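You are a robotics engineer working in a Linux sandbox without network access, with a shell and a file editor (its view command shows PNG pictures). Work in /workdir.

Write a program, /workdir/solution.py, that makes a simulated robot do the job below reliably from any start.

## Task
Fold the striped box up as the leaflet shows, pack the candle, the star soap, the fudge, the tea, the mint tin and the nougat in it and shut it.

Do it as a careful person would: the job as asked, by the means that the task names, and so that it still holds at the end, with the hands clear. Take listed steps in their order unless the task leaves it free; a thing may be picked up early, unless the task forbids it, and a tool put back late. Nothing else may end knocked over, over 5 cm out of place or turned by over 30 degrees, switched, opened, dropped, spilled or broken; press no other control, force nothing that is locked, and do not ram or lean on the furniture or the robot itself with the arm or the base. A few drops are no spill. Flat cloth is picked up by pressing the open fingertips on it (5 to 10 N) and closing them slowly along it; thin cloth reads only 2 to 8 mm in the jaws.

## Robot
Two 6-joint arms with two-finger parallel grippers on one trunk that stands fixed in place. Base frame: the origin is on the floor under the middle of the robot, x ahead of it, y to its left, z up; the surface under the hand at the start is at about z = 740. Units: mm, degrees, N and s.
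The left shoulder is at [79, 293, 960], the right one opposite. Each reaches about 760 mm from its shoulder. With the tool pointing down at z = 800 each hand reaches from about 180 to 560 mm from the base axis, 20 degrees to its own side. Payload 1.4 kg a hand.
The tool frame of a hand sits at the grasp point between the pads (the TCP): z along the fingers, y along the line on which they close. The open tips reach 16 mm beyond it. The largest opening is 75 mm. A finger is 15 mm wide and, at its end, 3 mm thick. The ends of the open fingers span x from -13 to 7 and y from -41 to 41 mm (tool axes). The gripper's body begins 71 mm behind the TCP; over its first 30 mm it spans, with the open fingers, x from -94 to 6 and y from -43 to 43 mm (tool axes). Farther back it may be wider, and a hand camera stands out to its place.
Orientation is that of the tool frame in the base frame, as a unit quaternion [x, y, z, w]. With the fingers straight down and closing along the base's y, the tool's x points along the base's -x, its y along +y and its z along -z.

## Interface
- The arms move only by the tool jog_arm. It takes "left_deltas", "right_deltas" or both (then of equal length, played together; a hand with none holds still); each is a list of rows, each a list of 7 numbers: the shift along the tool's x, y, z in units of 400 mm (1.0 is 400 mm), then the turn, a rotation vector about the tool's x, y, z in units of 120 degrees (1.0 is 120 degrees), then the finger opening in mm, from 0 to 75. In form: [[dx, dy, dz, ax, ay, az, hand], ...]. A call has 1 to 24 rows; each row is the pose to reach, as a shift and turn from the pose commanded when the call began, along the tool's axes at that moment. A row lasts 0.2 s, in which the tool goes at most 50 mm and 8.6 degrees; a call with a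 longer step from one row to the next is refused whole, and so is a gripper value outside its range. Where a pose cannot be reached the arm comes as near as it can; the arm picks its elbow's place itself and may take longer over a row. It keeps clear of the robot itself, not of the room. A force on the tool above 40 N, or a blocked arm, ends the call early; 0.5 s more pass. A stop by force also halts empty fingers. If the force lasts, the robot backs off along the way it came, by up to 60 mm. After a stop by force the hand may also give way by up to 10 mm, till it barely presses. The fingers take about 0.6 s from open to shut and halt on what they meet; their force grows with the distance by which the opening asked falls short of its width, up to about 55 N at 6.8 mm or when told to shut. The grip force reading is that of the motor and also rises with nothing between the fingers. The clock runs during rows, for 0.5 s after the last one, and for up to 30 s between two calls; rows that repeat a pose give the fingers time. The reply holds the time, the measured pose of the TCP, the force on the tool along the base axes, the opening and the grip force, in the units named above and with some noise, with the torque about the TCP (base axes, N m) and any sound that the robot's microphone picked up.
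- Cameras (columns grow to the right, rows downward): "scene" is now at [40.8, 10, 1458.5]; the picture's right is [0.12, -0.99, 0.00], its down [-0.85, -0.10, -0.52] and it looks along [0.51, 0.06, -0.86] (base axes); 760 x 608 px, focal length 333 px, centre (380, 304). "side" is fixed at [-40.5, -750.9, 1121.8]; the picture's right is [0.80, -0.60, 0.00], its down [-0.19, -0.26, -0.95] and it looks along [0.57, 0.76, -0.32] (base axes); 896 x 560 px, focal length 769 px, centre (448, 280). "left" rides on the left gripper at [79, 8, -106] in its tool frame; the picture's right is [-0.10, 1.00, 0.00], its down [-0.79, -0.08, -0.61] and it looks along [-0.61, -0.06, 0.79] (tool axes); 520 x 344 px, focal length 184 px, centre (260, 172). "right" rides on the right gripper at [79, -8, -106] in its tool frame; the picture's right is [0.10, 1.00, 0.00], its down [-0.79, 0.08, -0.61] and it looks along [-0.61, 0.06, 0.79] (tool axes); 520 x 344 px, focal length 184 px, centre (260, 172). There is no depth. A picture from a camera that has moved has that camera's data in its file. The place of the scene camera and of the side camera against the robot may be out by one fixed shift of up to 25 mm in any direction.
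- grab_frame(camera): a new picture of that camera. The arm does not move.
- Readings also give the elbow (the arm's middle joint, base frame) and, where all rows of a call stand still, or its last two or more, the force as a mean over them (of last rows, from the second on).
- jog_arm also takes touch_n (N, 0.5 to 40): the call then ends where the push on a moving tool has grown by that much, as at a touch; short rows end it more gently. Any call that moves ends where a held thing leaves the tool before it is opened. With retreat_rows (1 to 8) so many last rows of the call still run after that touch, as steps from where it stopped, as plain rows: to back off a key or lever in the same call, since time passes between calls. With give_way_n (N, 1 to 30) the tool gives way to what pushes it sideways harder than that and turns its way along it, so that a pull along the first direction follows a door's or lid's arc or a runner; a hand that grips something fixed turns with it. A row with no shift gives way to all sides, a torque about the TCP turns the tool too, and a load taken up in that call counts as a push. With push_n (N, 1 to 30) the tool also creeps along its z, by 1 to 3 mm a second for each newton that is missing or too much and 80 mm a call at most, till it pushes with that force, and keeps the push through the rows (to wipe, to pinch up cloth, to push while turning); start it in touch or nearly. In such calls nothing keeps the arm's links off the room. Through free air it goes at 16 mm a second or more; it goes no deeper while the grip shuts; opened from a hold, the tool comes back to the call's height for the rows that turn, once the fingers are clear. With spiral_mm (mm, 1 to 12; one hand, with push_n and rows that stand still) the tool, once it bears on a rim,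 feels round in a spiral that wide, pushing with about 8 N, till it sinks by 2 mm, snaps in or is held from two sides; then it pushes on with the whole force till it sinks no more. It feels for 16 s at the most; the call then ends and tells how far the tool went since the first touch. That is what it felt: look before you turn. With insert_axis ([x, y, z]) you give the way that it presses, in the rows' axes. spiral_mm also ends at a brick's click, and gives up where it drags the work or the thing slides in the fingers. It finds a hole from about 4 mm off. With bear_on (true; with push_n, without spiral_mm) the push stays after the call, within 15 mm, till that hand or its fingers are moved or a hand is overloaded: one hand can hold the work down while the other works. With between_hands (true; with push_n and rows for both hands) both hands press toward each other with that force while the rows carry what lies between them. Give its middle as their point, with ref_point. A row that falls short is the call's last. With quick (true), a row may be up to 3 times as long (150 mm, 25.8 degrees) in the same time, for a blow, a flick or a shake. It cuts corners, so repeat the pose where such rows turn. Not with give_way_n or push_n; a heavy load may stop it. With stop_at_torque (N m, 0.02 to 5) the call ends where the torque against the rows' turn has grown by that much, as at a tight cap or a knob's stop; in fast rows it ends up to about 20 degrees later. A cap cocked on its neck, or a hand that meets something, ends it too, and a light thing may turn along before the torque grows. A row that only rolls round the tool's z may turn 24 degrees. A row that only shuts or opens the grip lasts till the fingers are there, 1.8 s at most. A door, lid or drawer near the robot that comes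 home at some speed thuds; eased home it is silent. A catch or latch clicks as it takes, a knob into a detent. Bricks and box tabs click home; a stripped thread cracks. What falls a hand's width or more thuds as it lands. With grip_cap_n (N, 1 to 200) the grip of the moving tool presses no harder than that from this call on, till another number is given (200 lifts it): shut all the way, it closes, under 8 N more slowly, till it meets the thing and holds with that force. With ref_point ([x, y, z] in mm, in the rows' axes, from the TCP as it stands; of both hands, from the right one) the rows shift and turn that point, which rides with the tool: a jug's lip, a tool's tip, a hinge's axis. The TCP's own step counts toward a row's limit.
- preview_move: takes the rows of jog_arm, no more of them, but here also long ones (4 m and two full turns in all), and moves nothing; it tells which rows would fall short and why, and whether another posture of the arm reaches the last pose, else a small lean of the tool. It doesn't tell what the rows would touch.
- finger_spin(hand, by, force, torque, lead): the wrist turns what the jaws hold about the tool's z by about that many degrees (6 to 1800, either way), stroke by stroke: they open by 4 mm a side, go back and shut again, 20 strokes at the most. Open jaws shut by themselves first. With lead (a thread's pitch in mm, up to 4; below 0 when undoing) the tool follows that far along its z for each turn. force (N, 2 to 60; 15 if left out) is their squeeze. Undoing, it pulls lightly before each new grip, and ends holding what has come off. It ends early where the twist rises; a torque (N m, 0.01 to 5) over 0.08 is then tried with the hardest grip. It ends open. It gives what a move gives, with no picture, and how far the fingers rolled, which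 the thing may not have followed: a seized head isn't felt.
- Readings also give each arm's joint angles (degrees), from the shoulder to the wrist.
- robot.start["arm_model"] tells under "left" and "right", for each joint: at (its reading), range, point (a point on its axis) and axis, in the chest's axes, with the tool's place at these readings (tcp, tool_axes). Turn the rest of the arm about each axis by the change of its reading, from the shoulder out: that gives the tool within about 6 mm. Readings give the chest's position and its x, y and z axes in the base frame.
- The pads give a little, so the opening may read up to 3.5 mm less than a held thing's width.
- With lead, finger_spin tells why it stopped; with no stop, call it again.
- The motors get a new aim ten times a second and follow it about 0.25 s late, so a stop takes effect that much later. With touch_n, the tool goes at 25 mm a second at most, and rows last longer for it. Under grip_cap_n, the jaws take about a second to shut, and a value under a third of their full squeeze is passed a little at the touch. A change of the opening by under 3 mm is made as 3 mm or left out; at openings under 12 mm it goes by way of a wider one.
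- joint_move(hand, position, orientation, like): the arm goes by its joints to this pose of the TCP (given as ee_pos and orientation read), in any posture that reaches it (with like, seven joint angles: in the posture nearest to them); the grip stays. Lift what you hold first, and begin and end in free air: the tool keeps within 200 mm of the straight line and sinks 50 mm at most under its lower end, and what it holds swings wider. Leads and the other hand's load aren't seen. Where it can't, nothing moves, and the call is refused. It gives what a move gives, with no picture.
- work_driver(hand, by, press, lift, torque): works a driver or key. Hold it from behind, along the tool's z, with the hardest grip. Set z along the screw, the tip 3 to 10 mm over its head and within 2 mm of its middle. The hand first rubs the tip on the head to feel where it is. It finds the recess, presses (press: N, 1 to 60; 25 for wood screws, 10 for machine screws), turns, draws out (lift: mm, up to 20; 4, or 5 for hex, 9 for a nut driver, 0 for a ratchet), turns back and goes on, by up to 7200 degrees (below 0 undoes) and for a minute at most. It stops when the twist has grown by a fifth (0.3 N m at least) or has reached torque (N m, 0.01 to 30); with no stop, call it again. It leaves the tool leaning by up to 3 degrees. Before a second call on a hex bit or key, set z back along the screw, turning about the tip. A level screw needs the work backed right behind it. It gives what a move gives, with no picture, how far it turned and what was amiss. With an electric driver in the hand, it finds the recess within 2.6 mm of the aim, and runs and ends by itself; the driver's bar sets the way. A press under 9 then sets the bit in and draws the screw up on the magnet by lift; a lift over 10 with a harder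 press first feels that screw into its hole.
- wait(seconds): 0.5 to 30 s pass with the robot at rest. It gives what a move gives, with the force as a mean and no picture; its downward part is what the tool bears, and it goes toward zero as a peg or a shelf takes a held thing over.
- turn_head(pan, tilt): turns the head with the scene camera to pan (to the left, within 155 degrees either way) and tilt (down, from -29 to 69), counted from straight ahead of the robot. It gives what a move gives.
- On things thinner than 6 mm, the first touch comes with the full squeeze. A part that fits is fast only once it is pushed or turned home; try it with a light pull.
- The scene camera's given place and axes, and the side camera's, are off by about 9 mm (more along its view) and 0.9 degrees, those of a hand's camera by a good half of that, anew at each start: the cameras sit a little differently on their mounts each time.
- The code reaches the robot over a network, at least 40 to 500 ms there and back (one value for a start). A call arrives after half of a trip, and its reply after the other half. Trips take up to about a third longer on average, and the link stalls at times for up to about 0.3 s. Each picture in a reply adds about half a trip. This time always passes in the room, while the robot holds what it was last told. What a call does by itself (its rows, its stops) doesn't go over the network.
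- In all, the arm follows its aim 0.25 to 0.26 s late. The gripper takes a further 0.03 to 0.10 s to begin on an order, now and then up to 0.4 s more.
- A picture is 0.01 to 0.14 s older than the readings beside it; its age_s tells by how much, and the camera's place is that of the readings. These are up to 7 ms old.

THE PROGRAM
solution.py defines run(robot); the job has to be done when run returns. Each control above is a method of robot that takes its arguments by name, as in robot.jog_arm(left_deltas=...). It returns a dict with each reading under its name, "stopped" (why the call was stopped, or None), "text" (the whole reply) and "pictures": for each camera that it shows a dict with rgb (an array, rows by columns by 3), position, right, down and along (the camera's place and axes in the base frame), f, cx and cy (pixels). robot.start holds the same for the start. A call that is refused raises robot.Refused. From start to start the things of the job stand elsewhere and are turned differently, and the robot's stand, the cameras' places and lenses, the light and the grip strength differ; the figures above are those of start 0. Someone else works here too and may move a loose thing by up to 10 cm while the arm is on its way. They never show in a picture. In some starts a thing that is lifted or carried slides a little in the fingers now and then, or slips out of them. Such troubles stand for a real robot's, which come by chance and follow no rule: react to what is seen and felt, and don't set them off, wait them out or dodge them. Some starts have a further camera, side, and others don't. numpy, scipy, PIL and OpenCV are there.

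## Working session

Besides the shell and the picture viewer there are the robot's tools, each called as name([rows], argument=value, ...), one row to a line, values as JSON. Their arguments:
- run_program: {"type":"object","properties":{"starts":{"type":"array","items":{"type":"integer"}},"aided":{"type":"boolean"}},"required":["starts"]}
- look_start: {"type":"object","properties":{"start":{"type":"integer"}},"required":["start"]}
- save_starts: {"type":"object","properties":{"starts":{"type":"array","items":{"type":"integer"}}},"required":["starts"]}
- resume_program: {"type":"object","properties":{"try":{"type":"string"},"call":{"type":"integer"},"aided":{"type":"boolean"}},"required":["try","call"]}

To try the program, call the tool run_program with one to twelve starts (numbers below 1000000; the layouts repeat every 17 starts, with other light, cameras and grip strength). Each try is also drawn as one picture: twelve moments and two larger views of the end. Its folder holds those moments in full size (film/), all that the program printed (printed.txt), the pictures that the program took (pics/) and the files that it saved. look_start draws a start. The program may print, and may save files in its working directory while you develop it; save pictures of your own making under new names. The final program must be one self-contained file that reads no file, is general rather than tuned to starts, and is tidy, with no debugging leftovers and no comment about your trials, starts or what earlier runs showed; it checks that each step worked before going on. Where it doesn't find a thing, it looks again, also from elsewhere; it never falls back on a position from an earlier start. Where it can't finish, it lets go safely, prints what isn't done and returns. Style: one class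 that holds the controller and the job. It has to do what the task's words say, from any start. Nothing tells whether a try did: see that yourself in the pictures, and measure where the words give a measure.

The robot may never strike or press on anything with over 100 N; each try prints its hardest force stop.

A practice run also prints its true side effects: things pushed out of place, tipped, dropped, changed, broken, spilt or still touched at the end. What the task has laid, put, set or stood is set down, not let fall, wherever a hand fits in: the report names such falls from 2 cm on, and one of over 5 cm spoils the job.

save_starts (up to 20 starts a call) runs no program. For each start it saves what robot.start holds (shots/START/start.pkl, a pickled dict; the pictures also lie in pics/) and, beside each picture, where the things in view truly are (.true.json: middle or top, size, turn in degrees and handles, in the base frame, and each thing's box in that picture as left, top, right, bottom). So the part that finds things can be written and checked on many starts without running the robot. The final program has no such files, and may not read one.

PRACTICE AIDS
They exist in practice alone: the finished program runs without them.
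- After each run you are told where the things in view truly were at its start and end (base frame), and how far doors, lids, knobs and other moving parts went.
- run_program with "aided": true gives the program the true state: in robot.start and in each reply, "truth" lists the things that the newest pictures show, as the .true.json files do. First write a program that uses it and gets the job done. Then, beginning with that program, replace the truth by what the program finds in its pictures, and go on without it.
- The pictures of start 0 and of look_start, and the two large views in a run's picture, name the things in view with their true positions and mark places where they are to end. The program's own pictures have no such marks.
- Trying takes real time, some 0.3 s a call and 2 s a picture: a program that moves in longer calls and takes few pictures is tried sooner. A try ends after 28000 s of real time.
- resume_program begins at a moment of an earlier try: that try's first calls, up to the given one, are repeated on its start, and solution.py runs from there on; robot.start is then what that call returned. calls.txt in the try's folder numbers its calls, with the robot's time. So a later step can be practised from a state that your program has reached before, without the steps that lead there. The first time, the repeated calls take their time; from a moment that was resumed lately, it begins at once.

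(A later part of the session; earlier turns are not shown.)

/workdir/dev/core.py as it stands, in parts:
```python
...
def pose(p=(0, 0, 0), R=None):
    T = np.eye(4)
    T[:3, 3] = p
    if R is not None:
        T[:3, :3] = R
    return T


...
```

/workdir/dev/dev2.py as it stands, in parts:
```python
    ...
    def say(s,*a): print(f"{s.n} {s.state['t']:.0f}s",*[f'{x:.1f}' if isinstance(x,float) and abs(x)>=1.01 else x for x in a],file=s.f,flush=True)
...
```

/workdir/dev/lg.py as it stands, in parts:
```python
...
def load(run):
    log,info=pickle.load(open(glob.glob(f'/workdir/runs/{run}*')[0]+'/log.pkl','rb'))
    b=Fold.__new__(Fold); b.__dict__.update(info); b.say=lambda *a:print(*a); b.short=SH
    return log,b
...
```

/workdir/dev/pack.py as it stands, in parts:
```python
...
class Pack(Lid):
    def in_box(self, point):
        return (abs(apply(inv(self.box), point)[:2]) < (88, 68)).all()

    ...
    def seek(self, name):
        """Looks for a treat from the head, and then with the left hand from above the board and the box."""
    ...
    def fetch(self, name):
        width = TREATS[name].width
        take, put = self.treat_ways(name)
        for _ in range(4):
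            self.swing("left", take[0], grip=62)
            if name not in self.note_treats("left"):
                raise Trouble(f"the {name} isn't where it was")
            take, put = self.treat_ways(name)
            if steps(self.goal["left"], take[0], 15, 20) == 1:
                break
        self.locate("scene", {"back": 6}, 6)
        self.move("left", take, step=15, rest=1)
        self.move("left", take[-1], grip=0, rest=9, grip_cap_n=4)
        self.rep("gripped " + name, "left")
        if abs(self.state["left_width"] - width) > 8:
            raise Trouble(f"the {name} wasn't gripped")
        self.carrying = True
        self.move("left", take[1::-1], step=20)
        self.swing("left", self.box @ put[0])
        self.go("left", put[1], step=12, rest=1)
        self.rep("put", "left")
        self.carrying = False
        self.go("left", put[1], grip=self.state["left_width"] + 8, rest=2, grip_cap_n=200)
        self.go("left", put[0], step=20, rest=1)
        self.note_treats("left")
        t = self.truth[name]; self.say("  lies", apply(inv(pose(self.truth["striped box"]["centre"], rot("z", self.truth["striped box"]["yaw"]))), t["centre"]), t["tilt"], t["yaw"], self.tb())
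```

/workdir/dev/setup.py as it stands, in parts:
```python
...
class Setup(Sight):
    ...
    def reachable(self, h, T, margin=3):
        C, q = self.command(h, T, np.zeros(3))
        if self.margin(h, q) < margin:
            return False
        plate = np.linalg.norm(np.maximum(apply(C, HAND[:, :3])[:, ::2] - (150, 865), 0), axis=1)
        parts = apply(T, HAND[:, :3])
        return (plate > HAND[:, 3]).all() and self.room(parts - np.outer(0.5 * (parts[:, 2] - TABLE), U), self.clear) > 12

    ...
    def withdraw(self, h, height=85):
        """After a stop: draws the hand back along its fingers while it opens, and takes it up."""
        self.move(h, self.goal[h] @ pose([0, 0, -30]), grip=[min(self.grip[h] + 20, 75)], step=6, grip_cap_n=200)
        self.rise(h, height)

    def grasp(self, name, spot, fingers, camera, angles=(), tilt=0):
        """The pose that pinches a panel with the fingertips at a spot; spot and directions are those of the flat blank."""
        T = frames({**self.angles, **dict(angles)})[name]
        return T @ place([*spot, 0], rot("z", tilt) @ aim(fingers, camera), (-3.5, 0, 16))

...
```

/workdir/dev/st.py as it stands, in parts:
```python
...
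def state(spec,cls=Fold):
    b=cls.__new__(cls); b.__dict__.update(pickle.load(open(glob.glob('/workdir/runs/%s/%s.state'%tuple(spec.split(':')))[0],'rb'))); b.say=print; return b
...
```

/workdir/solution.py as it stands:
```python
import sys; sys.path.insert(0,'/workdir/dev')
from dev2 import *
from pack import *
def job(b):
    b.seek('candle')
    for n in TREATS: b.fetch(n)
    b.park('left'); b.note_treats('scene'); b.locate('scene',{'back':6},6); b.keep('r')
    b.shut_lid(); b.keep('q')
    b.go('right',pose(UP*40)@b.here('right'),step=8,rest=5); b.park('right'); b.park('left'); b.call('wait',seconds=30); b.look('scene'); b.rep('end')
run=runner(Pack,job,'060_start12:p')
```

```bash
cd /workdir; python - <<'EOF_PY'
import pickle,sys; sys.path.insert(0,'dev')
L,_=pickle.load(open('runs/063_start12/log.pkl','rb'))
for e in L[-5:]: s=e['state']; print(e['n'],e['name'],s['t'],s['left_ee_pos'],s['left_width'],s['left_grasp_force'],s.get('stopped'))
L,_=pickle.load(open('runs/062_start12/log.pkl','rb'))
for e in L[7:13]: s=e['state']; print(e['n'],e['name'],s['t'],s['left_ee_pos'],s['left_width'],s['left_grasp_force'],s.get('stopped'))
EOF_PY
ls runs/063_start12/film; tail -5 runs/063_start12/calls.txt | cut -c1-300; cat runs/063_start12/printed.txt | tail -5
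python - <<'EOF_PY'
import cv2,numpy as np
a=cv2.imread('/workdir/runs/063_start12/pics/574_left.png'); b=cv2.imread('/workdir/runs/063_start12/film.png'); print(b.shape)
cv2.imwrite('/workdir/v/m.png',cv2.resize(a[40:260,130:390],None,fx=3,fy=3,interpolation=cv2.INTER_CUBIC))
EOF_PY
```

```text
515 jog_arm 1073.1 [448.0, 206.1, 778.1] 61.9 0.1 None
516 jog_arm 1077.6 [441.4, 207.6, 772.4] 37.4 6.6 None
517 jog_arm 1080.6 [421.0, 222.8, 843.3] 18.7 0.0 stopped in row 5 (left hand): the held thing left the tool; the commanded pose is now the measured one
518 joint_move 1081.5 [421.0, 223.0, 843.2] 0.0 0.0 None
519 joint_move 1082.5 [421.0, 223.0, 843.2] 0.0 45.1 None
515 jog_arm 1073.2 [447.5, 206.6, 777.9] 60.8 0.1 None
516 jog_arm 1077.5 [441.5, 207.7, 772.8] 37.4 3.5 None
517 jog_arm 1079.3 [421.6, 223.7, 842.4] 37.4 4.0 None
518 jog_arm 1083.6 [435.5, -160.5, 835.2] 37.4 3.9 None
519 jog_arm 1085.7 [435.3, -160.2, 770.4] 37.4 4.4 None
520 jog_arm 1087.3 [435.1, -160.1, 769.5] 45.7 0.0 None
00_1060s.png
01_1060s.png
02_1060s.png
03_1060s.png
04_1060s.png
05_1063s.png
06_1063s.png
07_1070s.png
08_1070s.png
09_1070s.png
10_1083s.png
11_1083s.png
515 1073.1 s jog_arm
516 1077.6 s jog_arm
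517 1080.6 s jog_arm
518 1081.5 s joint_move
519 1082.5 s joint_move
(1000, 1280, 3)
```

View /workdir/runs/063_start12/film.png

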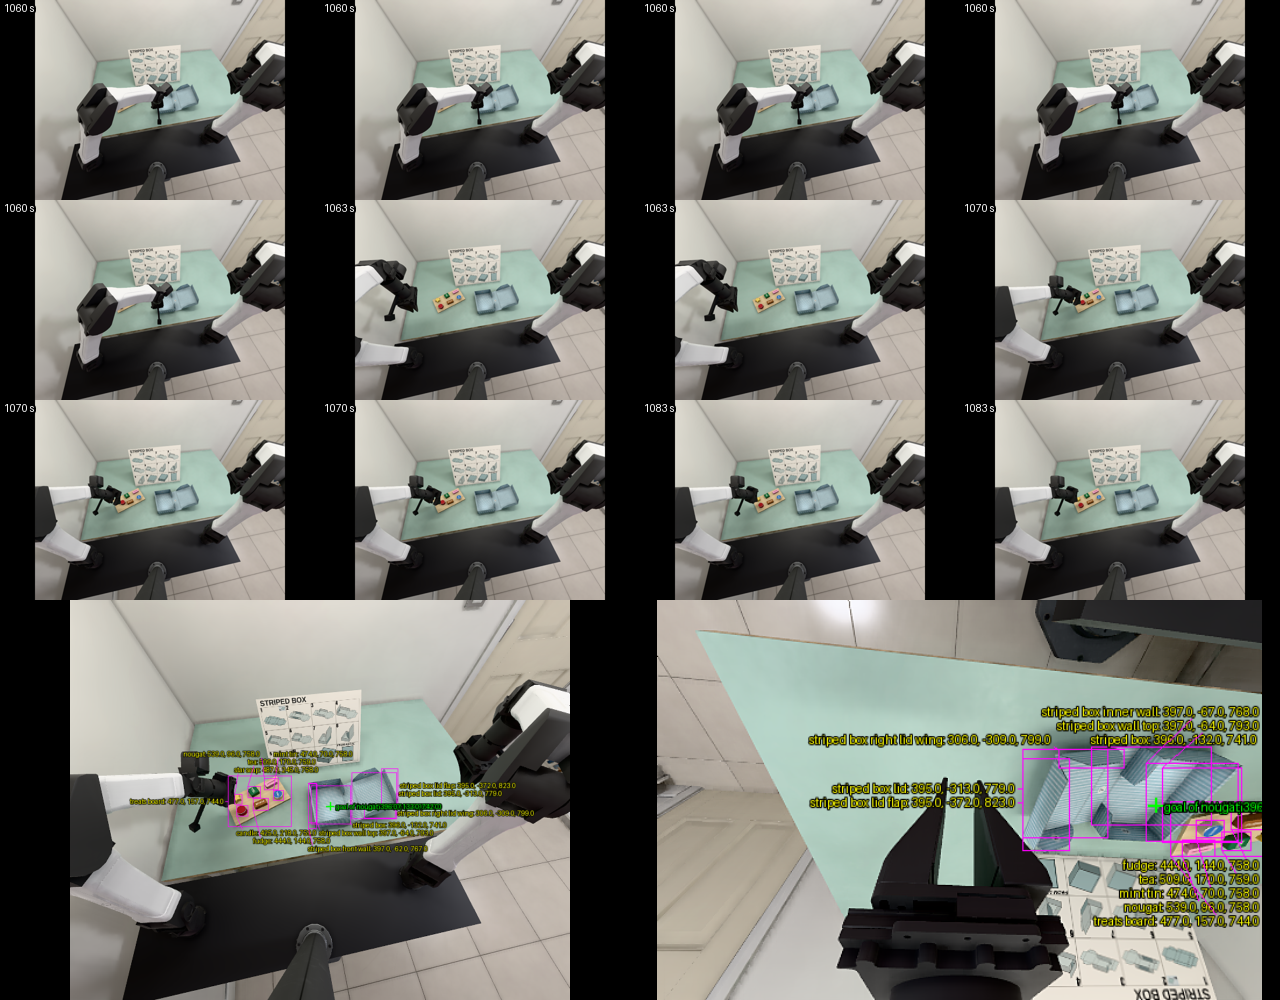

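```bash
cd /workdir; python - <<'EOF_PY'
s=open('dev/pack.py').read()
s=s.replace("rest=9, grip_cap_n=4)","rest=6, grip_cap_n=15)")
s+='''
    def pack(self, name):
        for _ in range(5):
            try:
                self.fetch(name)
            except Trouble as trouble:
                self.say("trouble", trouble)
                self.carrying = False
                self.withdraw("left", 70)
                self.seek(name)
            if self.in_box(self.treats[name].foot):
                return
'''
open('dev/pack.py','w').write(s)
EOF_PY
sed -i 's/b.fetch(n)/b.pack(n)/' solution.py
```

```text
(no output)
```

resume_program(try="060_start12", call=507, aided=true)

```text
start 12: the program ran to its end; ended at 1290 s after 107 calls; force stops 0; side effects: none; picture: runs/064_start12/film.png
truly, at the start (base frame, mm): striped box middle [349.0, -190.0, 741.0], turned 172.0 degrees; candle middle [415.0, 219.0, 759.0], turned 26.0 degrees; striped box inside top [349.0, -192.0, 742.0], turned 172.0 degrees; star soap middle [479.0, 247.0, 758.0], turned 13.0 degrees; fudge middle [444.0, 144.0, 758.0], turned 109.0 degrees; tea middle [509.0, 170.0, 759.0], turned 28.0 degrees; mint tin middle [474.0, 70.0, 758.0], turned 10.0 degrees; nougat middle [539.0, 96.0, 758.0], turned 116.0 degrees; striped box front wall middle [363.0, -96.0, 741.0], turned to -0.0 degrees (shut 90.0, open 0.0); striped box wall top middle [367.0, -68.0, 741.0], turned to -0.0 degrees (shut 90.0, open 0.0); striped box inner wall middle [371.0, -40.0, 741.0], turned to -0.0 degrees (shut 90.0, open 0.0); striped box right front ear middle [248.0, -78.0, 741.0], turned to -0.0 degrees (shut 90.0, open 0.0); striped box right side middle [233.0, -173.0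, 741.0], turned to -0.0 degrees (shut 90.0, open 0.0); treats board middle [477.0, 157.0, 744.0], turned 22.0 degrees; striped box left front ear middle [479.0, -112.0, 741.0], turned to -0.0 degrees (shut 90.0, open 0.0); striped box left side middle [465.0, -207.0, 741.0], turned to -0.0 degrees (shut 90.0, open 0.0)
truly, at the end (base frame, mm): treats board middle [477.0, 157.0, 744.0], turned 22.0 degrees; striped box right back ear middle [333.0, -197.0, 767.0], turned to 90.1 degrees (shut 90.0, open 0.0); striped box back wall middle [396.0, -201.0, 767.0], turned to 89.0 degrees (shut 90.0, open 0.0); striped box wall top middle [397.0, -63.0, 793.0], turned to 86.3 degrees (shut 90.0, open 0.0); striped box front wall middle [397.0, -61.0, 767.0], turned to 89.5 degrees (shut 90.0, open 0.0); striped box inner wall middle [397.0, -66.0, 768.0], turned to 92.9 degrees (shut 90.0, open 0.0); striped box lid flap middle [397.0, -69.0, 769.0], turned to 88.3 degrees (shut 90.0, open 0.0); striped box right lid wing middle [308.0, -131.0, 772.0], turned to 88.0 degrees (shut 90.0, open 0.0); striped box right side middle [305.0, -130.0, 767.0], turned to 89.3 degrees (shut 90.0, open 0.0); striped box lid middle [396.0, -135.0, 792.0], turned to 91.8 degrees (shut 90.0, open 0.0)
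truly, parts that move: striped box front wall turns from 90 (shut) to 0 (open) degrees: -0 at the start, -0 to 89.5 on the way, 89.5 at the end; striped box wall top turns from 90 (shut) to 0 (open) degrees: -0 at the start, -0 to 86.4 on the way, 86.3 at the end; striped box inner wall turns from 90 (shut) to 0 (open) degrees: -0 at the start, -0 to 92.9 on the way, 92.9 at the end; striped box right front ear turns from 90 (shut) to 0 (open) degrees: -0 at the start, -0 to 89.6 on the way, 89.6 at the end; striped box right side turns from 90 (shut) to 0 (open) degrees: -0 at the start, -0 to 89.3 on the way, 89.3 at the end; striped box left front ear turns from 90 (shut) to 0 (open) degrees: -0 at the start, -0 to 89.6 on the way, 89.6 at the end; striped box left side turns from 90 (shut) to 0 (open) degrees: -0 at the start, -0 to 89.2 on the way, 89.2 at the end; striped box right back ear turns from 90 (shut) to 0 (open) degrees: 84.4 at the start, 84.4 to 90.1 on the way, 90.1 at the end
```

```bash
cd /workdir; dev/L 064 260 | sed -E 's/top=86 inner=93 //; s/nw=8. fw=8. nbe=[89]. fbe=[89]. //; s/back=17 flap=77 lid=3 //' | grep -v 'treats left'
```

```text
064_start12
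509 1063s treats scene can[-13.4 -2.5] sta[-14.5 -8.1] fud[-14.5 -2.3] tea[-16.7 -3.9] min[-13.9 -1.9] nou[-17. -3.5]
514 1070s see scene 0.89 405 [-2. 0.8 -0.4] -0.3 back 17>16~1(17)
516 1077s gripped candle tip [-47.1 -334.1 14.3] e [-0.3 1. -0.7] F [0. -0. 1.] w 36.7 10.8 [396 -132 0 y180 t0]
519 1085s put tip [-40.7 28.7 9.2] e [2.3 -1.4 1.2] F [1. -2. 1.] w 36.7 11.7 [396 -132 0 y180 t0]
522 1088s lies [-41. 29. 11.] 0 -23.0 [396 -132 0 y180 t0]
525 1093s see scene 0.89 406 [0.1 0. -0.4] -0.0 back 16>16~1(17)
527 1101s gripped star soap tip [-75.8 -382.5 14. ] e [2.1 0.5 -0.8] F [0. -0. 1.] w 25.9 14.5 back=17 flap=76 lid=3 [396 -132 0 y180 t0]
530 1109s put tip [44.8 18.1 9.9] e [1.8 -0.4 2.2] F [1. 0. 4.] w 25.9 14.1 back=17 flap=76 lid=3 [396 -132 0 y180 t0]
533 1112s lies [44. 33. 10.] 0 -34.0 [396 -132 0 y180 t0]
536 1116s see scene 0.86 393 [0.4 0. -0.3] -0.0 back 16>16~1(17)
538 1124s gripped fudge tip [-46.7 -277.4 14.3] e [-1.4 1.2 -0.5] F [1. -0. 1.] w 25.6 13.6 back=17 flap=76 lid=3 [396 -132 0 y180 t0]
541 1132s put tip [2. 32.5 8. ] e [2. 0.2 0.1] F [-3. 3. 4.] w 25.6 13.9 back=17 flap=76 lid=3 [396 -132 0 y180 t0]
544 1136s lies [3. 34. 10.] 0 90.0 [396 -132 0 y180 t0]
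547 1140s see scene 0.88 398 [-0.3 -0.6 -0.2] -0.0 back 16>15~1(17)
549 1147s gripped tea tip [-107.9 -303.4 15.9] e [1. 0.8 1.1] F [1. -0. 1.] w 37.4 14.8 back=17 flap=76 lid=3 [396 -132 0 y180 t0]
552 1153s put tip [-40.4 -22.1 9.8] e [2.6 0.6 2. ] F [4. -4. 3.] w 37.4 15.1 back=17 flap=76 lid=3 [396 -132 0 y180 t0]
555 1157s lies [-41. -20. 11.] 0 0.0 [396 -132 0 y180 t0]
558 1160s see scene 0.89 404 [-0.3 0.5 -0.3] 0.1 back 15>15~1(17)
560 1168s gripped mint tin tip [-75.7 -202.1 14.4] e [-1.1 0.6 -0.3] F [0. -0. 1.] w 38.9 15.9 back=17 flap=76 lid=3 [396 -132 0 y180 t0]
563 1174s put tip [44.5 -23.9 10.3] e [1.5 -0.4 2.6] F [0. -1. 1.] w 38.9 15.9 back=17 flap=76 lid=3 [396 -132 0 y180 t0]
566 1177s lies [44. -22. 10.] 0 -20.0 [396 -132 0 y180 t0]
569 1181s see scene 0.90 405 [0.2 -0.2 -0.3] -0.0 back 15>16~1(17)
571 1189s gripped nougat tip [-139.3 -229.7 16.8] e [0.2 -0.4 2.1] F [0. -0. 1.] w 23.4 14.5 back=17 flap=76 lid=3 [396 -132 0 y180 t0]
574 1196s put tip [1.8 -24.9 11.2] e [1.8 0.6 3.5] F [-1. 1. 9.] w 23.4 14.1 back=17 flap=76 lid=3 [396 -132 0 y180 t0]
577 1200s lies [2. -20. 10.] 0 90.0 [396 -132 0 y180 t0]
580 1206s treats scene can[-14.9 -0.4] sta[-16.7 -1.2] fud[-16.1 0.5] tea[-15.6 -0. ] min[-13.9 0. ] nou[-14.7 -1.3]
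581 1206s see scene 0.88 398 [0.3 0.1 -0.4] -0.0 back 16>16~1(17)
581 1206s KEEP r 581 12:43:13
587 1221s lid 9 tip [4.2 195.8 118.3] e [0.7 1.2 -2. ] F [-4. 2. -1.] w 0.0 45.8 back=17 flap=76 lid=7 [396 -132 0 y180 t0]
589 1226s lid 17 tip [3.1 74. 170.3] e [-0.4 1. 0.2] F [-4. 1. 0.] w 0.0 45.8 back=17 flap=76 lid=12 [396 -131 0 y180 t0]
591 1228s lid 25 tip [3.6 -2.8 145.9] e [0.1 0.4 2.8] F [0. 1. 1.] w 0.0 45.3 back=17 flap=76 lid=37 [396 -130 0 y180 t0]
593 1232s lid 33 tip [4.9 54.2 81.9] e [1.4 -2.5 4. ] F [-0. -0. 3.] w 74.5 0.4 back=90 flap=76 lid=42 [396 -130 0 y180 t0]
595 1234s lid 41 tip [4.9 41.7 62.1] e [1.4 -1.5 2.8] F [3. 1. 2.] w 74.5 0.6 back=90 flap=76 lid=61 [396 -130 0 y180 t0]
595 1234s stop tip [4.2 -71.8 32.9] e [0.7 0.8 -0. ] F [1. -1. 1.] w 0.0 40.0 back=90 flap=76 lid=61 [396 -130 0 y180 t0]
598 1237s ready tip [3.9 -101.1 79.7] e [0.4 1.1 -2.2] F [-4. 1. -2.] w 0.0 40.1 back=90 flap=76 lid=61 [396 -130 0 y180 t0]
601 1240s pushed tip [3.9 -55.9 78.4] e [0.4 -1.8 0.5] F [3. -3. 1.] w 0.0 40.1 back=90 flap=107 lid=61 [396 -130 0 y180 t0]
604 1243s entered tip [6.2 -58.9 67.2] e [2.7 -0.8 -0.6] F [0. -0. 2.] w 0.0 40.1 back=89 flap=106 lid=76 [396 -130 0 y180 t0]
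608 1248s down tip [4.2 40.7 44.3] e [0.7 1.9 -0.7] F [3. 1. 2.] w 74.5 0.2 back=89 flap=88 lid=92 [396 -131 0 y180 t0]
608 1248s KEEP q 608 12:44:02
614 1289s end tip [128.6 382.8 223.8] e [-3.1 -5.1 -0.2] F [-0. 0. -1.] w 74.5 0.0 back=89 flap=88 lid=92 [396 -131 0 y180 t0]
```

```bash
cd /workdir; for s in 3 7 11 12; do dev/L 042_start$s 175 | grep -vE 'KEEP|follow' | sed -E 's/tip \[[^]]*\] //' | head -32; done
```

```text
042_start3
20 51s bring [445.9 -252.7 740. ] 26.0 [384. -256. 740.] 273.0 31.1358
54 154s cal skipped right 1.0 42
60 168s see right 0.99 123 [-0.4 -2.8 0.4] 0.0 ns 0>-1~2(0)
66 178s stroke -1 None e [-2.6 -1.5 -7.4] F [4. 2. 18.] w 52.2 4.0 ns=49 [423 -310 0 y26 t0]
69 182s see right 1.00 123 [-3.5 -0.8 0.6] -0.3 ns 11>18~3(20)
74 191s stroke 18 None e [-2.7 -1.9 -7. ] F [4. 1. 16.] w 48.2 0.0 ns=60 [413 -314 0 y26 t0]
77 196s see right 1.00 119 [-11.5 -0.7 0.5] -1.0 ns 30>27~3(28)
82 204s stroke 27 None e [-9.2 2.1 -8.2] F [-5. 1. 27.] w 43.2 0.2 ns=100 [412 -314 0 y25 t0]
85 208s see right 1.00 121 [0.3 0.7 0.6] -0.1 ns 39>42~2(42)
91 219s stroke 42 130 e [-2.1 0.2 -1.1] F [-4. -0. 19.] w 22.3 0.0 ns=132 [413 -313 0 y25 t0]
94 223s see right 0.98 103 [3. 0.2 0.8] -0.1 ns 70>69~2(67)
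94 223s bring [396.5 -262.4 740. ] 25.1 [408. -264. 740.] 273.0 57.300003
97 231s pinched e [-6.7 2.1 3.5] F [-1. 1. 2.] w 1.1 28.1 [406 -316 0 y25 t0]
103 244s see right 1.00 126 [-3.3 -4.5 0.2] -2.1
105 245s see right 0.99 109 [0.2 -1.5 0.4] 0.0 ns 70>71~2(67)
112 259s stroke 71 152 e [4.8 -0.7 0.4] F [1. -1. 8.] w 24.1 1.1 nbe=-8 ns=142 nfe=-8 [405 -203 0 y178 t0]
115 263s see right 0.96 106 [1.3 0.5 0.1] 0.3 ns 84>81~2(78)
125 277s see right 0.87 101 [-12.9 -1.1 0.4] -1.8 ns 90>80~2(78)
129 286s see right 0.97 110 [-2.5 2.8 0.3] -0.2 ns 94>78~2(78)
139 301s see right 0.97 108 [-13.1 0.3 0.5] -1.2 ns 97>78~2(78)
139 301s bring [432.9 -266.1 740. ] 175.1 [416. -264. 740.] 273.0 31.515
143 314s pinched e [-0.3 -0. 0.7] F [-0. -0. 0.] w 1.4 23.7 [433 -205 0 y175 t0]
148 318s see right 0.93 111 [-6.8 -3.7 -0.1] -0.5
151 326s see right 0.96 111 [-3.5 3.9 0.3] 0.0 ns 79>78~2(78)
161 340s see right 0.96 109 [-11.6 -0.1 0.5] -1.2 ns 97>77~2(78)
161 340s bring [436.2 -265.4 740. ] 178.4 [416. -264. 740.] 273.0 37.245
165 353s pinched e [-0.5 -0.7 1.2] F [-0. 0. 2.] w 1.4 28.0 [432 -204 0 y179 t0]
170 358s see right 0.90 114 [-7.4 -3.5 0.1] -0.0
173 365s see right 0.95 109 [-3.4 3.1 0.4] -0.1 ns 79>78~2(78)
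183 378s see right 0.96 109 [-11.5 0.2 0.4] -0.9 ns 97>77~2(78)
183 378s bring [437.3 -264.3 740. ] 179.0 [416. -264. 740.] 273.0 37.245
042_start7
20 50s bring [393.1 -311. 740. ] 139.5 [400. -304. 740.] 261.0 20.5395
61 176s see right 1.00 127 [-0.2 -1.6 -0.2] -0.1 fs 0>-2~2(0)
67 186s stroke -2 None e [5.2 2.1 -7.9] F [2. 1. 24.] w 53.7 0.1 fs=12 [446 -243 0 y143 t0]
70 190s see right 1.00 128 [1.8 -1.7 0.2] 0.5 fs 10>10~3(12)
75 198s # ['stopped in row 13 (right hand): the force on the tool passed its limit at 40 N (the readings are from after the stop); the commanded pose is now the
80 204s see right 1.00 125 [4. 3.4 -0.3] 0.1 fs 22>22~3(22)
85 212s stroke 22 None e [0.4 0.2 -6.2] F [-5. 2. 18.] w 45.3 6.0 fs=70 [437 -237 0 y144 t0]
88 216s see right 1.00 125 [10.5 -2.8 0.1] 1.0 fs 34>35~2(33)
88 216s bring [384.6 -299.1 740. ] 141.1 [400. -312. 740.] 261.0 0.0
100 234s see right 1.00 128 [-1.7 -0. -0.2] -0.4 fs 35>35~2(33)
106 244s stroke 35 130 e [2.6 1.2 -1.2] F [3. -1. 18.] w 18.9 0.0 fs=131 [446 -246 0 y144 t0]
109 248s see right 0.97 112 [-0.2 -1.4 0.5] 0.3 fs 70>67~2(66)
109 248s bring [395.5 -310.5 740. ] 141.0 [392. -328. 740.] 261.0 19.2966
112 257s pinched e [4.1 2.3 2.3] F [1. 1. 1.] w 1.1 34.7 [440 -243 0 y144 t0]
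117 264s see right 1.00 73 [7.5 -2.8 0.5] 1.7
119 266s see right 0.96 67 [-0.2 -2. -0. ] -0.1 fs 68>69~2(66)
126 278s # ['stopped in row 13 (right hand): the held thing left the tool; the commanded pose is now the measured one']
127 280s stroke 69 152 e [3.1 -2.6 -2.1] F [-3. 0. 8.] w 23.3 2.6 fbe=-17 fs=146 ffe=-17 [397 -253 0 y-176 t0]
130 285s see right 1.00 61 [1.3 0.1 0. ] 0.2 fs 84>81~2(80)
137 298s stroke 81 162 e [3. -1.3 -2.4] F [2. -0. 15.] w 19.6 2.3 fbe=-18 fs=146 ffe=-18 [377 -258 0 y-174 t0]
140 303s see right 0.97 64 [18.6 1.8 -0.1] 1.8 fs 90>87~2(83)
142 306s # ['stopped in row 5 (right hand): the force on the tool passed its limit at 40 N (the readings are from after the stop); the commanded pose is now the 
147 311s see right 1.00 67 [1. 1.7 0. ] -0.5 fs 94>85~2(83)
154 324s stroke 85 172 e [-6.1 -3.2 5.6] F [-1. 1. 10.] w 12.1 4.3 fbe=-29 fs=154 ffe=-29 [376 -258 0 y-174 t0]
157 328s see right 1.00 67 [1.3 -1.8 0. ] 0.1 fs 97>90~2(88)
157 328s bring [365.7 -328.7 740. ] -176.8 [424. -328. 740.] 261.0 27.512402
160 336s pinched e [1. 0.6 0.9] F [1. 0. 1.] w 1.5 25.3 fbe=-9 ffe=-9 [375 -259 0 y-174 t0]
165 342s see right 0.86 142 [-2.6 3.5 1.3] 1.0
167 345s see right 0.96 118 [2.9 -1.6 0.6] -0.3 ns 0>-1~2(0)
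175 357s stroke -1 None e [0.7 -1.3 -5.3] F [6. 2. 12.] w 54.6 0.1 ns=6 fbe=-9 ffe=-9 [436 -255 0 y-176 t0]
178 361s see right 0.98 125 [1.7 1.7 0.3] -0.0 ns 11>5~3(6)
042_start11
20 52s bring [470. -195.7 740. ] -148.9 [392. -256. 740.] 264.0 6.9729004
62 179s see right 1.00 91 [-0.2 -3.3 -0.3] 0.2 fs 0>-2~2(0)
68 189s # ['stopped in row 14 (right hand): the force on the tool passed its limit at 40 N (the readings are from after the stop); the commanded pose is now the
73 196s see right 0.99 84 [4.6 -0.1 -0.5] 0.5 fs 10>16~3(18)
78 205s stroke 16 None e [7.3 -3. -7.2] F [-5. 0. 13.] w 47.7 1.9 fs=62 [365 -208 0 y-149 t0]
81 209s see right 0.99 76 [12.2 0.9 -0.6] 0.6 fs 28>28~3(28)
86 217s stroke 28 None e [7.4 -4.3 -6.8] F [-5. 0. 12.] w 41.8 0.0 fs=86 [357 -213 0 y-149 t0]
89 221s see right 1.00 74 [8.5 0.7 -0.2] 0.6 fs 40>44~2(40)
95 232s stroke 44 130 e [1.2 -1.6 -0.5] F [2. -1. 10.] w 24.1 0.2 fs=127 [359 -212 0 y-149 t0]
98 236s see right 0.98 65 [-2.2 0.6 0.4] 0.1 fs 70>67~2(66)
98 236s bring [389.6 -257.9 740. ] -148.2 [392. -256. 740.] 264.0 87.192894
101 244s pinched e [9.1 1.7 2.8] F [1. -0. 2.] w 1.3 23.6 [350 -219 0 y-148 t0]
106 250s see right 0.99 75 [6.2 -2.4 0.3] 2.4
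108 252s see right 0.99 71 [0.3 -3.6 0. ] 0.3 fs 68>68~2(66)
114 264s # ['stopped in row 12 (right hand): the held thing left the tool; the commanded pose is now the measured one']
115 266s stroke 68 152 e [0.7 -1.7 -1.2] F [-1. 0. 11.] w 22.9 1.9 ffe=-18 fs=146 fbe=-18 [387 -203 0 y-178 t0]
118 270s see right 0.95 60 [3.4 0. 0. ] 0.1 fs 84>79~2(81)
125 284s stroke 79 162 e [3.5 0.3 -2.1] F [1. 0. 14.] w 20.8 1.2 ffe=-19 fs=146 fbe=-19 [367 -210 0 y-176 t0]
128 288s see right 0.97 64 [16. 5.4 -0. ] 3.1 fs 90>88~2(84)
128 288s bring [372.3 -260.9 740. ] -174.2 [424. -264. 740.] 264.0 71.245804
131 296s pinched e [6. -0.4 -7.6] F [1. -0. 1.] w 1.3 28.8 ffe=-4 fbe=-4 [361 -212 0 y-174 t0]
136 302s see right 0.94 159 [4.8 4.7 0.9] 1.2
138 305s see right 0.94 116 [3.4 -2.8 0.7] -0.6 ns 0>-1~2(0)
145 317s stroke -1 None e [1.2 0.9 -6. ] F [-5. -3. 23.] w 52.5 0.2 ns=11 ffe=-4 fs=84 fbe=-4 [416 -215 0 y-180 t0]
148 321s see right 0.96 117 [2.1 1.5 0.1] 0.1 ns 11>10~3(11)
148 321s bring [414.4 -270.1 740. ] -179.3 [424. -272. 740.] 264.0 68.76
151 330s pinched e [5.1 -0.5 -8.6] F [-1. -1. 1.] w 1.5 28.1 ns=11 ffe=-4 fbe=-4 [409 -214 0 y-179 t0]
156 335s see right 0.95 121 [3.4 -3. 0.5] 1.2
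158 338s see right 0.94 116 [4.3 -1.7 0.6] -0.8 ns 11>10~2(11)
164 349s # ['stopped in row 14 (right hand): the held thing left the tool; the commanded pose is now the measured one']
165 350s stroke 10 None e [1.7 0.8 -5.5] F [-0. -0. 11.] w 50.8 0.0 ns=26 ffe=-4 fs=84 fbe=-4 [420 -216 0 y180 t0]
042_start12
19 53s bring [332.5 -250.2 740. ] 171.7 [384. -256. 740.] 207.0 43.8387
60 183s see right 0.98 133 [-0.6 -1.3 0.4] -0.0 fs 0>-1~2(0)
66 194s # ['stopped in row 14 (right hand): the force on the tool passed its limit at 40 N (the readings are from after the stop); the commanded pose is now the
71 201s see right 0.99 128 [11. 1. 0.4] 1.0 fs 11>18~3(20)
76 212s stroke 18 None e [3.3 -0.8 -6.3] F [-5. 1. 14.] w 48.2 0.1 fs=58 [370 -192 0 y173 t0]
79 216s see right 1.00 132 [11.7 -4.7 0.7] 1.0 fs 30>26~2(27)
84 226s stroke 26 None e [3.6 -0.9 -6.6] F [-4. 3. 18.] w 43.6 0.1 [367 -192 0 y174 t0]
87 230s see right 1.00 130 [2.1 -0.1 0.4] 0.2 fs 38>43~2(42)
93 241s stroke 43 130 e [0.9 0.8 -0.3] F [3. 1. 18.] w 23.8 0.1 fs=130 [369 -192 0 y174 t0]
96 246s see right 0.96 109 [-1.2 -0.5 0.1] 0.1 fs 70>66~2(68)
96 246s bring [347.6 -249. 740. ] 173.4 [344. -248. 740.] 207.0 37.245
99 255s pinched e [4. 1.8 1.1] F [0. 0. 1.] w 1.4 31.4 [362 -191 0 y173 t0]
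104 260s see right 0.96 68 [9.1 1. 0.5] 0.5
106 262s see right 0.98 66 [0.4 -2.3 -0. ] 0.1 fs 67>67~2(68)
113 274s # ['stopped in row 5 (right hand): the force on the tool passed its limit at 40 N (the readings are from after the stop); the commanded pose is now the 
118 280s see right 0.93 68 [34. 7.9 -0.1] 5.2 fs 84>72~2(68)
125 294s # ['stopped in row 15 (right hand): the held thing left the tool; the commanded pose is now the measured one']
126 296s stroke 72 152 e [-0.4 -3.3 -1.9] F [0. 0. 13.] w 25.2 0.0 ffe=-15 fs=145 fbe=-15 [314 -199 0 y-174 t0]
129 301s see right 0.95 57 [8.9 -2.7 0.1] -0.5 fs 84>72~10(81)
136 315s stroke 72 152 e [4.5 -1. -3.8] F [4. -0. 15.] w 24.1 0.0 ffe=-8 fs=142 fbe=-8 [295 -208 0 y-171 t0]
139 320s see right 0.95 61 [10.6 5.5 -0. ] 2.8 fs 84>82~2(82)
139 320s bring [289.9 -262.3 740. ] -171.9 [288. -264. 740.] 207.0 109.67044
142 328s pinched e [5.4 -0.8 -5.5] F [0. 0. 1.] w 1.4 25.5 [289 -209 0 y-171 t0]
147 333s see right 0.82 43 [5.9 3.1 0.4] 0.6
149 336s see right 1.00 61 [1.2 -3.4 0.1] 0.3 fs 81>81~4(82)
156 350s stroke 81 162 e [2.3 -2.8 -3.1] F [2. 1. 14.] w 19.8 2.9 ffe=-27 fs=149 fbe=-27 [278 -216 0 y-176 t0]
159 355s see right 1.00 63 [18.2 4.5 -0. ] 2.6 fs 90>85~2(86)
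159 355s bring [266.5 -270.4 740. ] -176.5 [288. -272. 740.] 207.0 125.13302
162 363s pinched e [7.2 -0.1 -7.3] F [0. 0. 1.] w 1.4 26.4 ffe=-7 fbe=-7 [268 -216 0 y-176 t0]
167 368s see right 0.81 91 [7.1 -0.5 -0. ] 0.7
169 371s see right 0.97 58 [1.2 -1. 0. ] -0.3 fs 85>85~4(86)
```

```bash
cd /workdir; cat > /tmp/r3.py <<'EOF_PY'
import sys; sys.path.insert(0,'/workdir/dev')
from st import *
from pack import *
b=state('042_start12:a',Pack); b.clear=b.clear*0+999
def ok(h,path,box,m=3): return all(b.reachable(h,box@T,m) for T in path)
def reg(title,f,yaws):
    print(title,yaws)
    for x in range(460,299,-20):
        print(x,' | '.join(''.join(f(pose([x,y,TABLE],rot('z',yaw))) for y in range(-80,-341,-20)) for yaw in yaws))
def first(h,paths): return lambda box: next((str(i) for i,p in enumerate(paths) if ok(h,p,box)),'.')
for end in('near','far'):
    s=SIGN[end]; n=end+' side'
    W=lambda k,cam,t: b.grasp(n,(s*126,0),-s*U,cam*V,{n:k},t)
    opts=((1,0),(-1,0),(1,20),(1,-20),(-1,20),(-1,-20),(1,32),(1,-32),(-1,32),(-1,-32))
    for h in HANDS[::-1][:1+(end=='near')]:
        reg(n+h,first(h,[[W(k,c,t) for k in (150,130,110,90,62)]+[W(62,c,t)@pose([0,0,-40]),W(88,c,t)@pose([0,0,-40])] for c,t in opts]),(180,165,150,195,210))
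EOF_PY
python /tmp/r3.py
```

```text
near sideright (180, 165, 150, 195, 210)
460 .............. | .............. | 666666........ | .............. | ..............
440 .............. | .............. | 66666666...... | .............. | ..............
420 .............. | .............. | 222266666..... | .............. | ..............
400 .............. | ...6.......... | 2222222.6..... | .............. | ..............
380 .............. | .............. | .............. | .............. | ..............
360 .............. | .............. | .............. | .............. | ..............
340 .............. | .............. | .............. | .............. | ..............
320 .............. | .............. | .............. | .............. | ..............
300 .............. | .............. | .............. | .............. | ..............
near sideleft (180, 165, 150, 195, 210)
460 .............. | .............. | .............. | .............. | 99............
440 .............. | .............. | .............. | .............. | 9999..........
420 .............. | .............. | .............. | .............. | 999999........
400 .............. | .............. | .............. | .............. | 5.............
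380 .............. | .............. | .............. | .............. | ..............
360 .............. | .............. | .............. | .............. | ..............
340 .............. | .............. | .............. | .............. | ..............
320 .............. | .............. | .............. | .............. | ..............
300 .............. | .............. | .............. | .............. | ..............
far sideright (180, 165, 150, 195, 210)
460 .............. | .............. | .............. | .............. | ..............
440 .............. | .............. | .............. | .............. | ..............
420 .............. | .............. | 777777........ | .............. | ..............
400 .............. | .............. | 77777......... | .............. | ..............
380 .............. | 77............ | 3333333....... | .............. | ..............
360 .............. | 7............. | 33333333...... | .............. | ..............
340 .............. | 3333.......... | 3333333....... | .............. | ..............
320 .............. | 3333.......... | 3333333....... | .............. | ..............
300 .............. | 333.........9. | 000000000000.. | ..........6... | ...........111
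```

```bash
cd /workdir; cat >> /tmp/r3.py <<'EOF_PY'
EOF_PY
python - <<'EOF_PY'
s=open('/tmp/r3.py').read()
s=s[:s.index("for end in")]+'''
for end in('near','far'):
    s=SIGN[end]; n=end+' side'
    W=lambda k,cam,t: b.grasp(n,(s*126,0),-s*U,cam*V,{n:k},t)
    for c,t in ((1,0),(-1,0),(1,25),(1,-25),(-1,25),(-1,-25)):
        print(end,c,t)
        for x in range(460,319,-35):
            row=[]
            for y in (-120,-200,-280):
                box=pose([x,y,TABLE],rot('z',180))
                lo=next((k for k in range(45,100,5) if ok('right',[W(k,c,t),W(k,c,t)@pose([0,0,-35])],box)),0)
                hi=next((k for k in range(155,90,-5) if ok('right',[W(k,c,t)],box)),0)
                row.append(f'{lo:2d}-{hi:3d}')
            print(x,*row,end='  |  ')
        print()
'''
open('/tmp/r4.py','w').write(s)
EOF_PY
python /tmp/r4.py
```

```text
near 1 0
460 45-115 45-120 50-125  |  425 55-120 55-125 55-130  |  390 65-130 65-130 65-135  |  355 80-135 75-140 75-140  |  320 90-140 90-145 90-145  |  
near -1 0
460 85-120 50-125 55-125  |  425 95-125 55-130 60-130  |  390  0-130 65-135 65-135  |  355  0-140 75-140 75-140  |  320  0-145 90-145 90-145  |  
near 1 25
460 45-125 55-125 50-125  |  425 55-130 60-130 55-130  |  390 65-135 65-135 65-135  |  355 75-145 75-140 75-140  |  320 90-150 90-150 90-145  |  
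near 1 -25
460 45-105 45-115 45-120  |  425 50-110 50-120 50-125  |  390 65-115 65-125 65-135  |  355 75-120 75-130 75-140  |  320 95-125 90-140 90-145  |  
near -1 25
460 50-130 50-130 45-125  |  425 60-135 55-135 50-130  |  390 65-145 65-140 65-135  |  355 75-150 75-145 75-140  |  320 90-155 90-155 90-150  |  
near -1 -25
460  0-  0 95-115 50-120  |  425  0-  0  0-120 65-125  |  390  0-  0  0-125 75-130  |  355  0-  0  0-130 85-135  |  320  0-130  0-140 90-145  |  
far 1 0
460 95-155 90-155 90-155  |  425 90-155 85-155 85-150  |  390 85-155 80-155 75-150  |  355 80-155 75-150 75-145  |  320 75-155 70-150 70-140  |  
far -1 0
460 90-155 90-155 90-155  |  425 85-155 85-150 80-150  |  390 80-150 75-150 75-145  |  355 75-150 75-145 70-145  |  320 70-150 70-140 70-140  |  
far 1 25
460  0-155  0-155 95-155  |  425  0-155 95-155 85-155  |  390  0-155 85-155 80-155  |  355 90-155 80-155 75-155  |  320 85-155 75-155 70-155  |  
far 1 -25
460 90-155 90-155 90-155  |  425 85-150 80-150 85-150  |  390 75-150 75-145 80-145  |  355 70-145 70-140 75-145  |  320 65-145 65-140 70-140  |  
far -1 25
460  0-  0 95-155 90-155  |  425  0-  0 90-155 85-155  |  390  0-  0 85-155 80-150  |  355  0-  0 80-155 75-145  |  320  0-  0 75-100 70-145  |  
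far -1 -25
460 85-155 85-155 90-155  |  425 80-150 80-150 85-155  |  390 70-145 75-150 80-155  |  355 65-145 70-145 75-150  |  320 60-140 65-140 70-150  |  
```

```bash
cd /workdir; for r in 042_start12 043_start12 046_start12 048_start12; do echo "--- $r"; sed -n '4,$p' runs/$r/solution.py; done; dev/L 042_start12 200 | sed -E 's/tip \[[^]]*\] //' | tail -22 | cut -c1-170
```

```text
--- 042_start12
def job(b):
    b.keep('0')
    first=b.prepare_work(); b.first=first; b.keep('a')
    b.raise_side(first); b.raise_side('near' if first=='far' else 'far'); b.keep('c')
    b.bend_inner_wall(); b.keep('d')
    for end in 'near','far': b.fold_ear(end,'front',84,70)
    b.keep('e'); b.roll=b.lift_front_wall(); b.keep('f'); b.roll_inner_wall(b.roll); b.keep('g')
    b.move('left',b.goal['left'],grip=0,rest=5,grip_cap_n=30); b.look('left'); b.rep('squeezed','left')
    b.move('left',b.goal['left'],grip=0,rest=5,grip_cap_n=200); b.look('left'); b.look('scene'); b.rep('squeezed','left')
run=runner(Fold,job)
--- 043_start12
def job(b):
    for h in HANDS: b.sync(h)
    b.angles['far front ear']=81
    b.park('right'); b.park('left')
    b.roll=b.lift_front_wall(); b.keep('f'); b.roll_inner_wall(b.roll); b.keep('g')
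    b.move('left',b.goal['left'],grip=0,rest=5,grip_cap_n=30); b.look('left'); b.rep('squeezed','left')
    b.move('left',b.goal['left'],grip=0,rest=5,grip_cap_n=200); b.look('left'); b.look('scene'); b.rep('squeezed','left')
run=runner(Fold,job,'042_start12:e')
--- 046_start12
def job(b):
    path=[place([52, -69.5 - out, up], rot("y", 22) @ stance(0, lean, 90), (0, -width / 2 - 1.5, 16)) for (out, up), lean, width, _ in b.roll_course()]
    b.roll_inner_wall(path); b.rep('right')
    b.goal['left']=b.hand('left')
    b.move('left',b.goal['left'],grip=0,rest=5,grip_cap_n=10); b.rep('squeezed','left')
    b.let_up('right',90)
    v=apply(inv(b.box),b.tip('left'))[1]
    P=place([-60,v+1,56],stance(90,12,0))
    b.approach('right',P,90,grip=0)
    b.go('right',pose(UP*5)@P,rest=2); b.look('right'); b.keep('h')
    for f in (5,10,15,20,25,30):
        b.go('right',P,force=-UP*f,rest=3); b.look('right'); b.rep(f'press {f}')
    b.let_up('right',120); b.park('right')
    b.release('left',90,50); b.look('left'); b.rep('released')
run=runner(Fold,job,'043_start12:f')
--- 048_start12
def job(b):
    P=pose(-UP*5)@b.here('right')
    b.go('right',P,force=-UP*24,rest=2)
    for k in range(3):
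        b.move('left',b.goal['left'],grip=10,rest=2,grip_cap_n=200)
        b.move('left',b.goal['left'],grip=0,rest=5,grip_cap_n=40)
        if b.clicks>=2: break
    b.let_up('right',120)
    b.approach('right',place([0,120,0],stance(0)),130,grip=75)
    b.angles.update(front=90,top=90,inner=90); b.angles.update({'near side':90,'far side':90})
    b.release('left',90)
    b.locate('right',{'near back ear':10,'far back ear':10}); b.rep('locked')
    b.keep('k')
    for end in 'far','near':
        b.fold_back_ear(end); b.rep(end)
    b.keep('l')
    b.look('side')
run=runner(Lid,job,'046_start12:h')
288 577s # ['stopped in row 17 (right hand): the held thing left the tool; the commanded pose is now the measured one']
289 578s stroke 79 162 e [0.6 -3. -1.9] F [-0. -1. 14.] w 19.4 0.3 nfe=-58 ns=157 ffe=-21 nbe=-58 fbe=-22 [410 -216 0 y179 t0]
292 583s see right 0.84 87 [-2.9 -0.6 0. ] -0.6 ns 90>91~1(88)
292 583s KEEP c 292 10:34:01
294 588s see right 0.68 105 [-1. -0.9 -0.2] 0.1 inner 0>0~2(-0)
301 601s stroke 0 None e [-0.1 0.2 -5.3] F [2. -5. 19.] w 54.0 7.3 top=7 inner=43 nfe=-26 ffe=-21 nbe=-26 fbe=-22 [410 -219 0 y178 t0]
304 605s see right 0.64 87 [-0.6 3.5 0. ] -0.4 inner 12>22~3(17)
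309 616s stroke 22 None e [3.5 5.9 -6.2] F [-1. 3. 30.] w 45.0 0.0 top=10 inner=85 nfe=-26 ffe=-21 nbe=-26 fbe=-22 [410 -219 0 y178 t0]
312 620s see right 0.70 109 [0.1 -0.3 0.1] -0.1 inner 34>46~2(42)
312 620s KEEP d 312 10:34:33
317 633s pinched e [4.4 1.1 1.1] F [-0. -0. 0.] w 1.8 14.7 top=2 inner=51 nfe=-26 ffe=-21 nbe=-26 fbe=-22 [410 -219 0 y178 t0]
320 642s pinched e [0.2 0.9 -3.2] F [0. -0. 1.] w 1.4 25.2 top=2 inner=51 nfe=-2 ffe=-21 nbe=-26 fbe=-22 [409 -219 0 y178 t0]
323 655s twisted e [0.2 0.5 -2.1] F [-2. -1. -1.] w 1.4 22.3 front=-2 top=2 inner=52 nfe=140 ffe=-21 nbe=-26 fbe=-22 [407 -220 1 y177 t1]
328 663s see right 0.77 133 [-0.3 2.4 -0.3] -0.6 nfe 84>84~15(80) ns 91>92~8(89)
336 683s pinched e [3. -2.9 -1.9] F [-0. 0. 1.] w 1.4 15.1 inner=42 nfe=80 ffe=-21 nbe=-26 fbe=-22 [406 -222 0 y177 t0]
339 693s pinched e [1.1 -1.3 -0.2] F [-1. -0. 2.] w 1.4 25.9 inner=42 nfe=80 ffe=-2 nbe=-26 fbe=-22 [407 -222 0 y177 t0]
342 706s twisted e [3. 1.4 -0.2] F [1. 1. 1.] w 1.4 25.7 inner=41 nfe=80 ffe=142 nbe=-26 fbe=-22 [409 -221 0 y178 t0]
347 713s see right 0.81 93 [0.1 -2.3 -0.2] -0.1 ffe 84>99~15(81) fs 88>91~1(90)
350 719s KEEP e 350 10:36:37
350 719s bring [392.7 -278.9 740. ] 177.2 [368. -256. 740.] 207.0 74.49
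352 723s # ['stopped in row 7 (left hand): the force on the tool passed its limit at 43 N (the readings are from after the stop) (hand on the other arm); the com
353 724s 41, in run | File "solution.py", line 10, in job | fold 167, in lift_front_wall | setup 276, in bring | File "/workdir/dev/setup.py",
```

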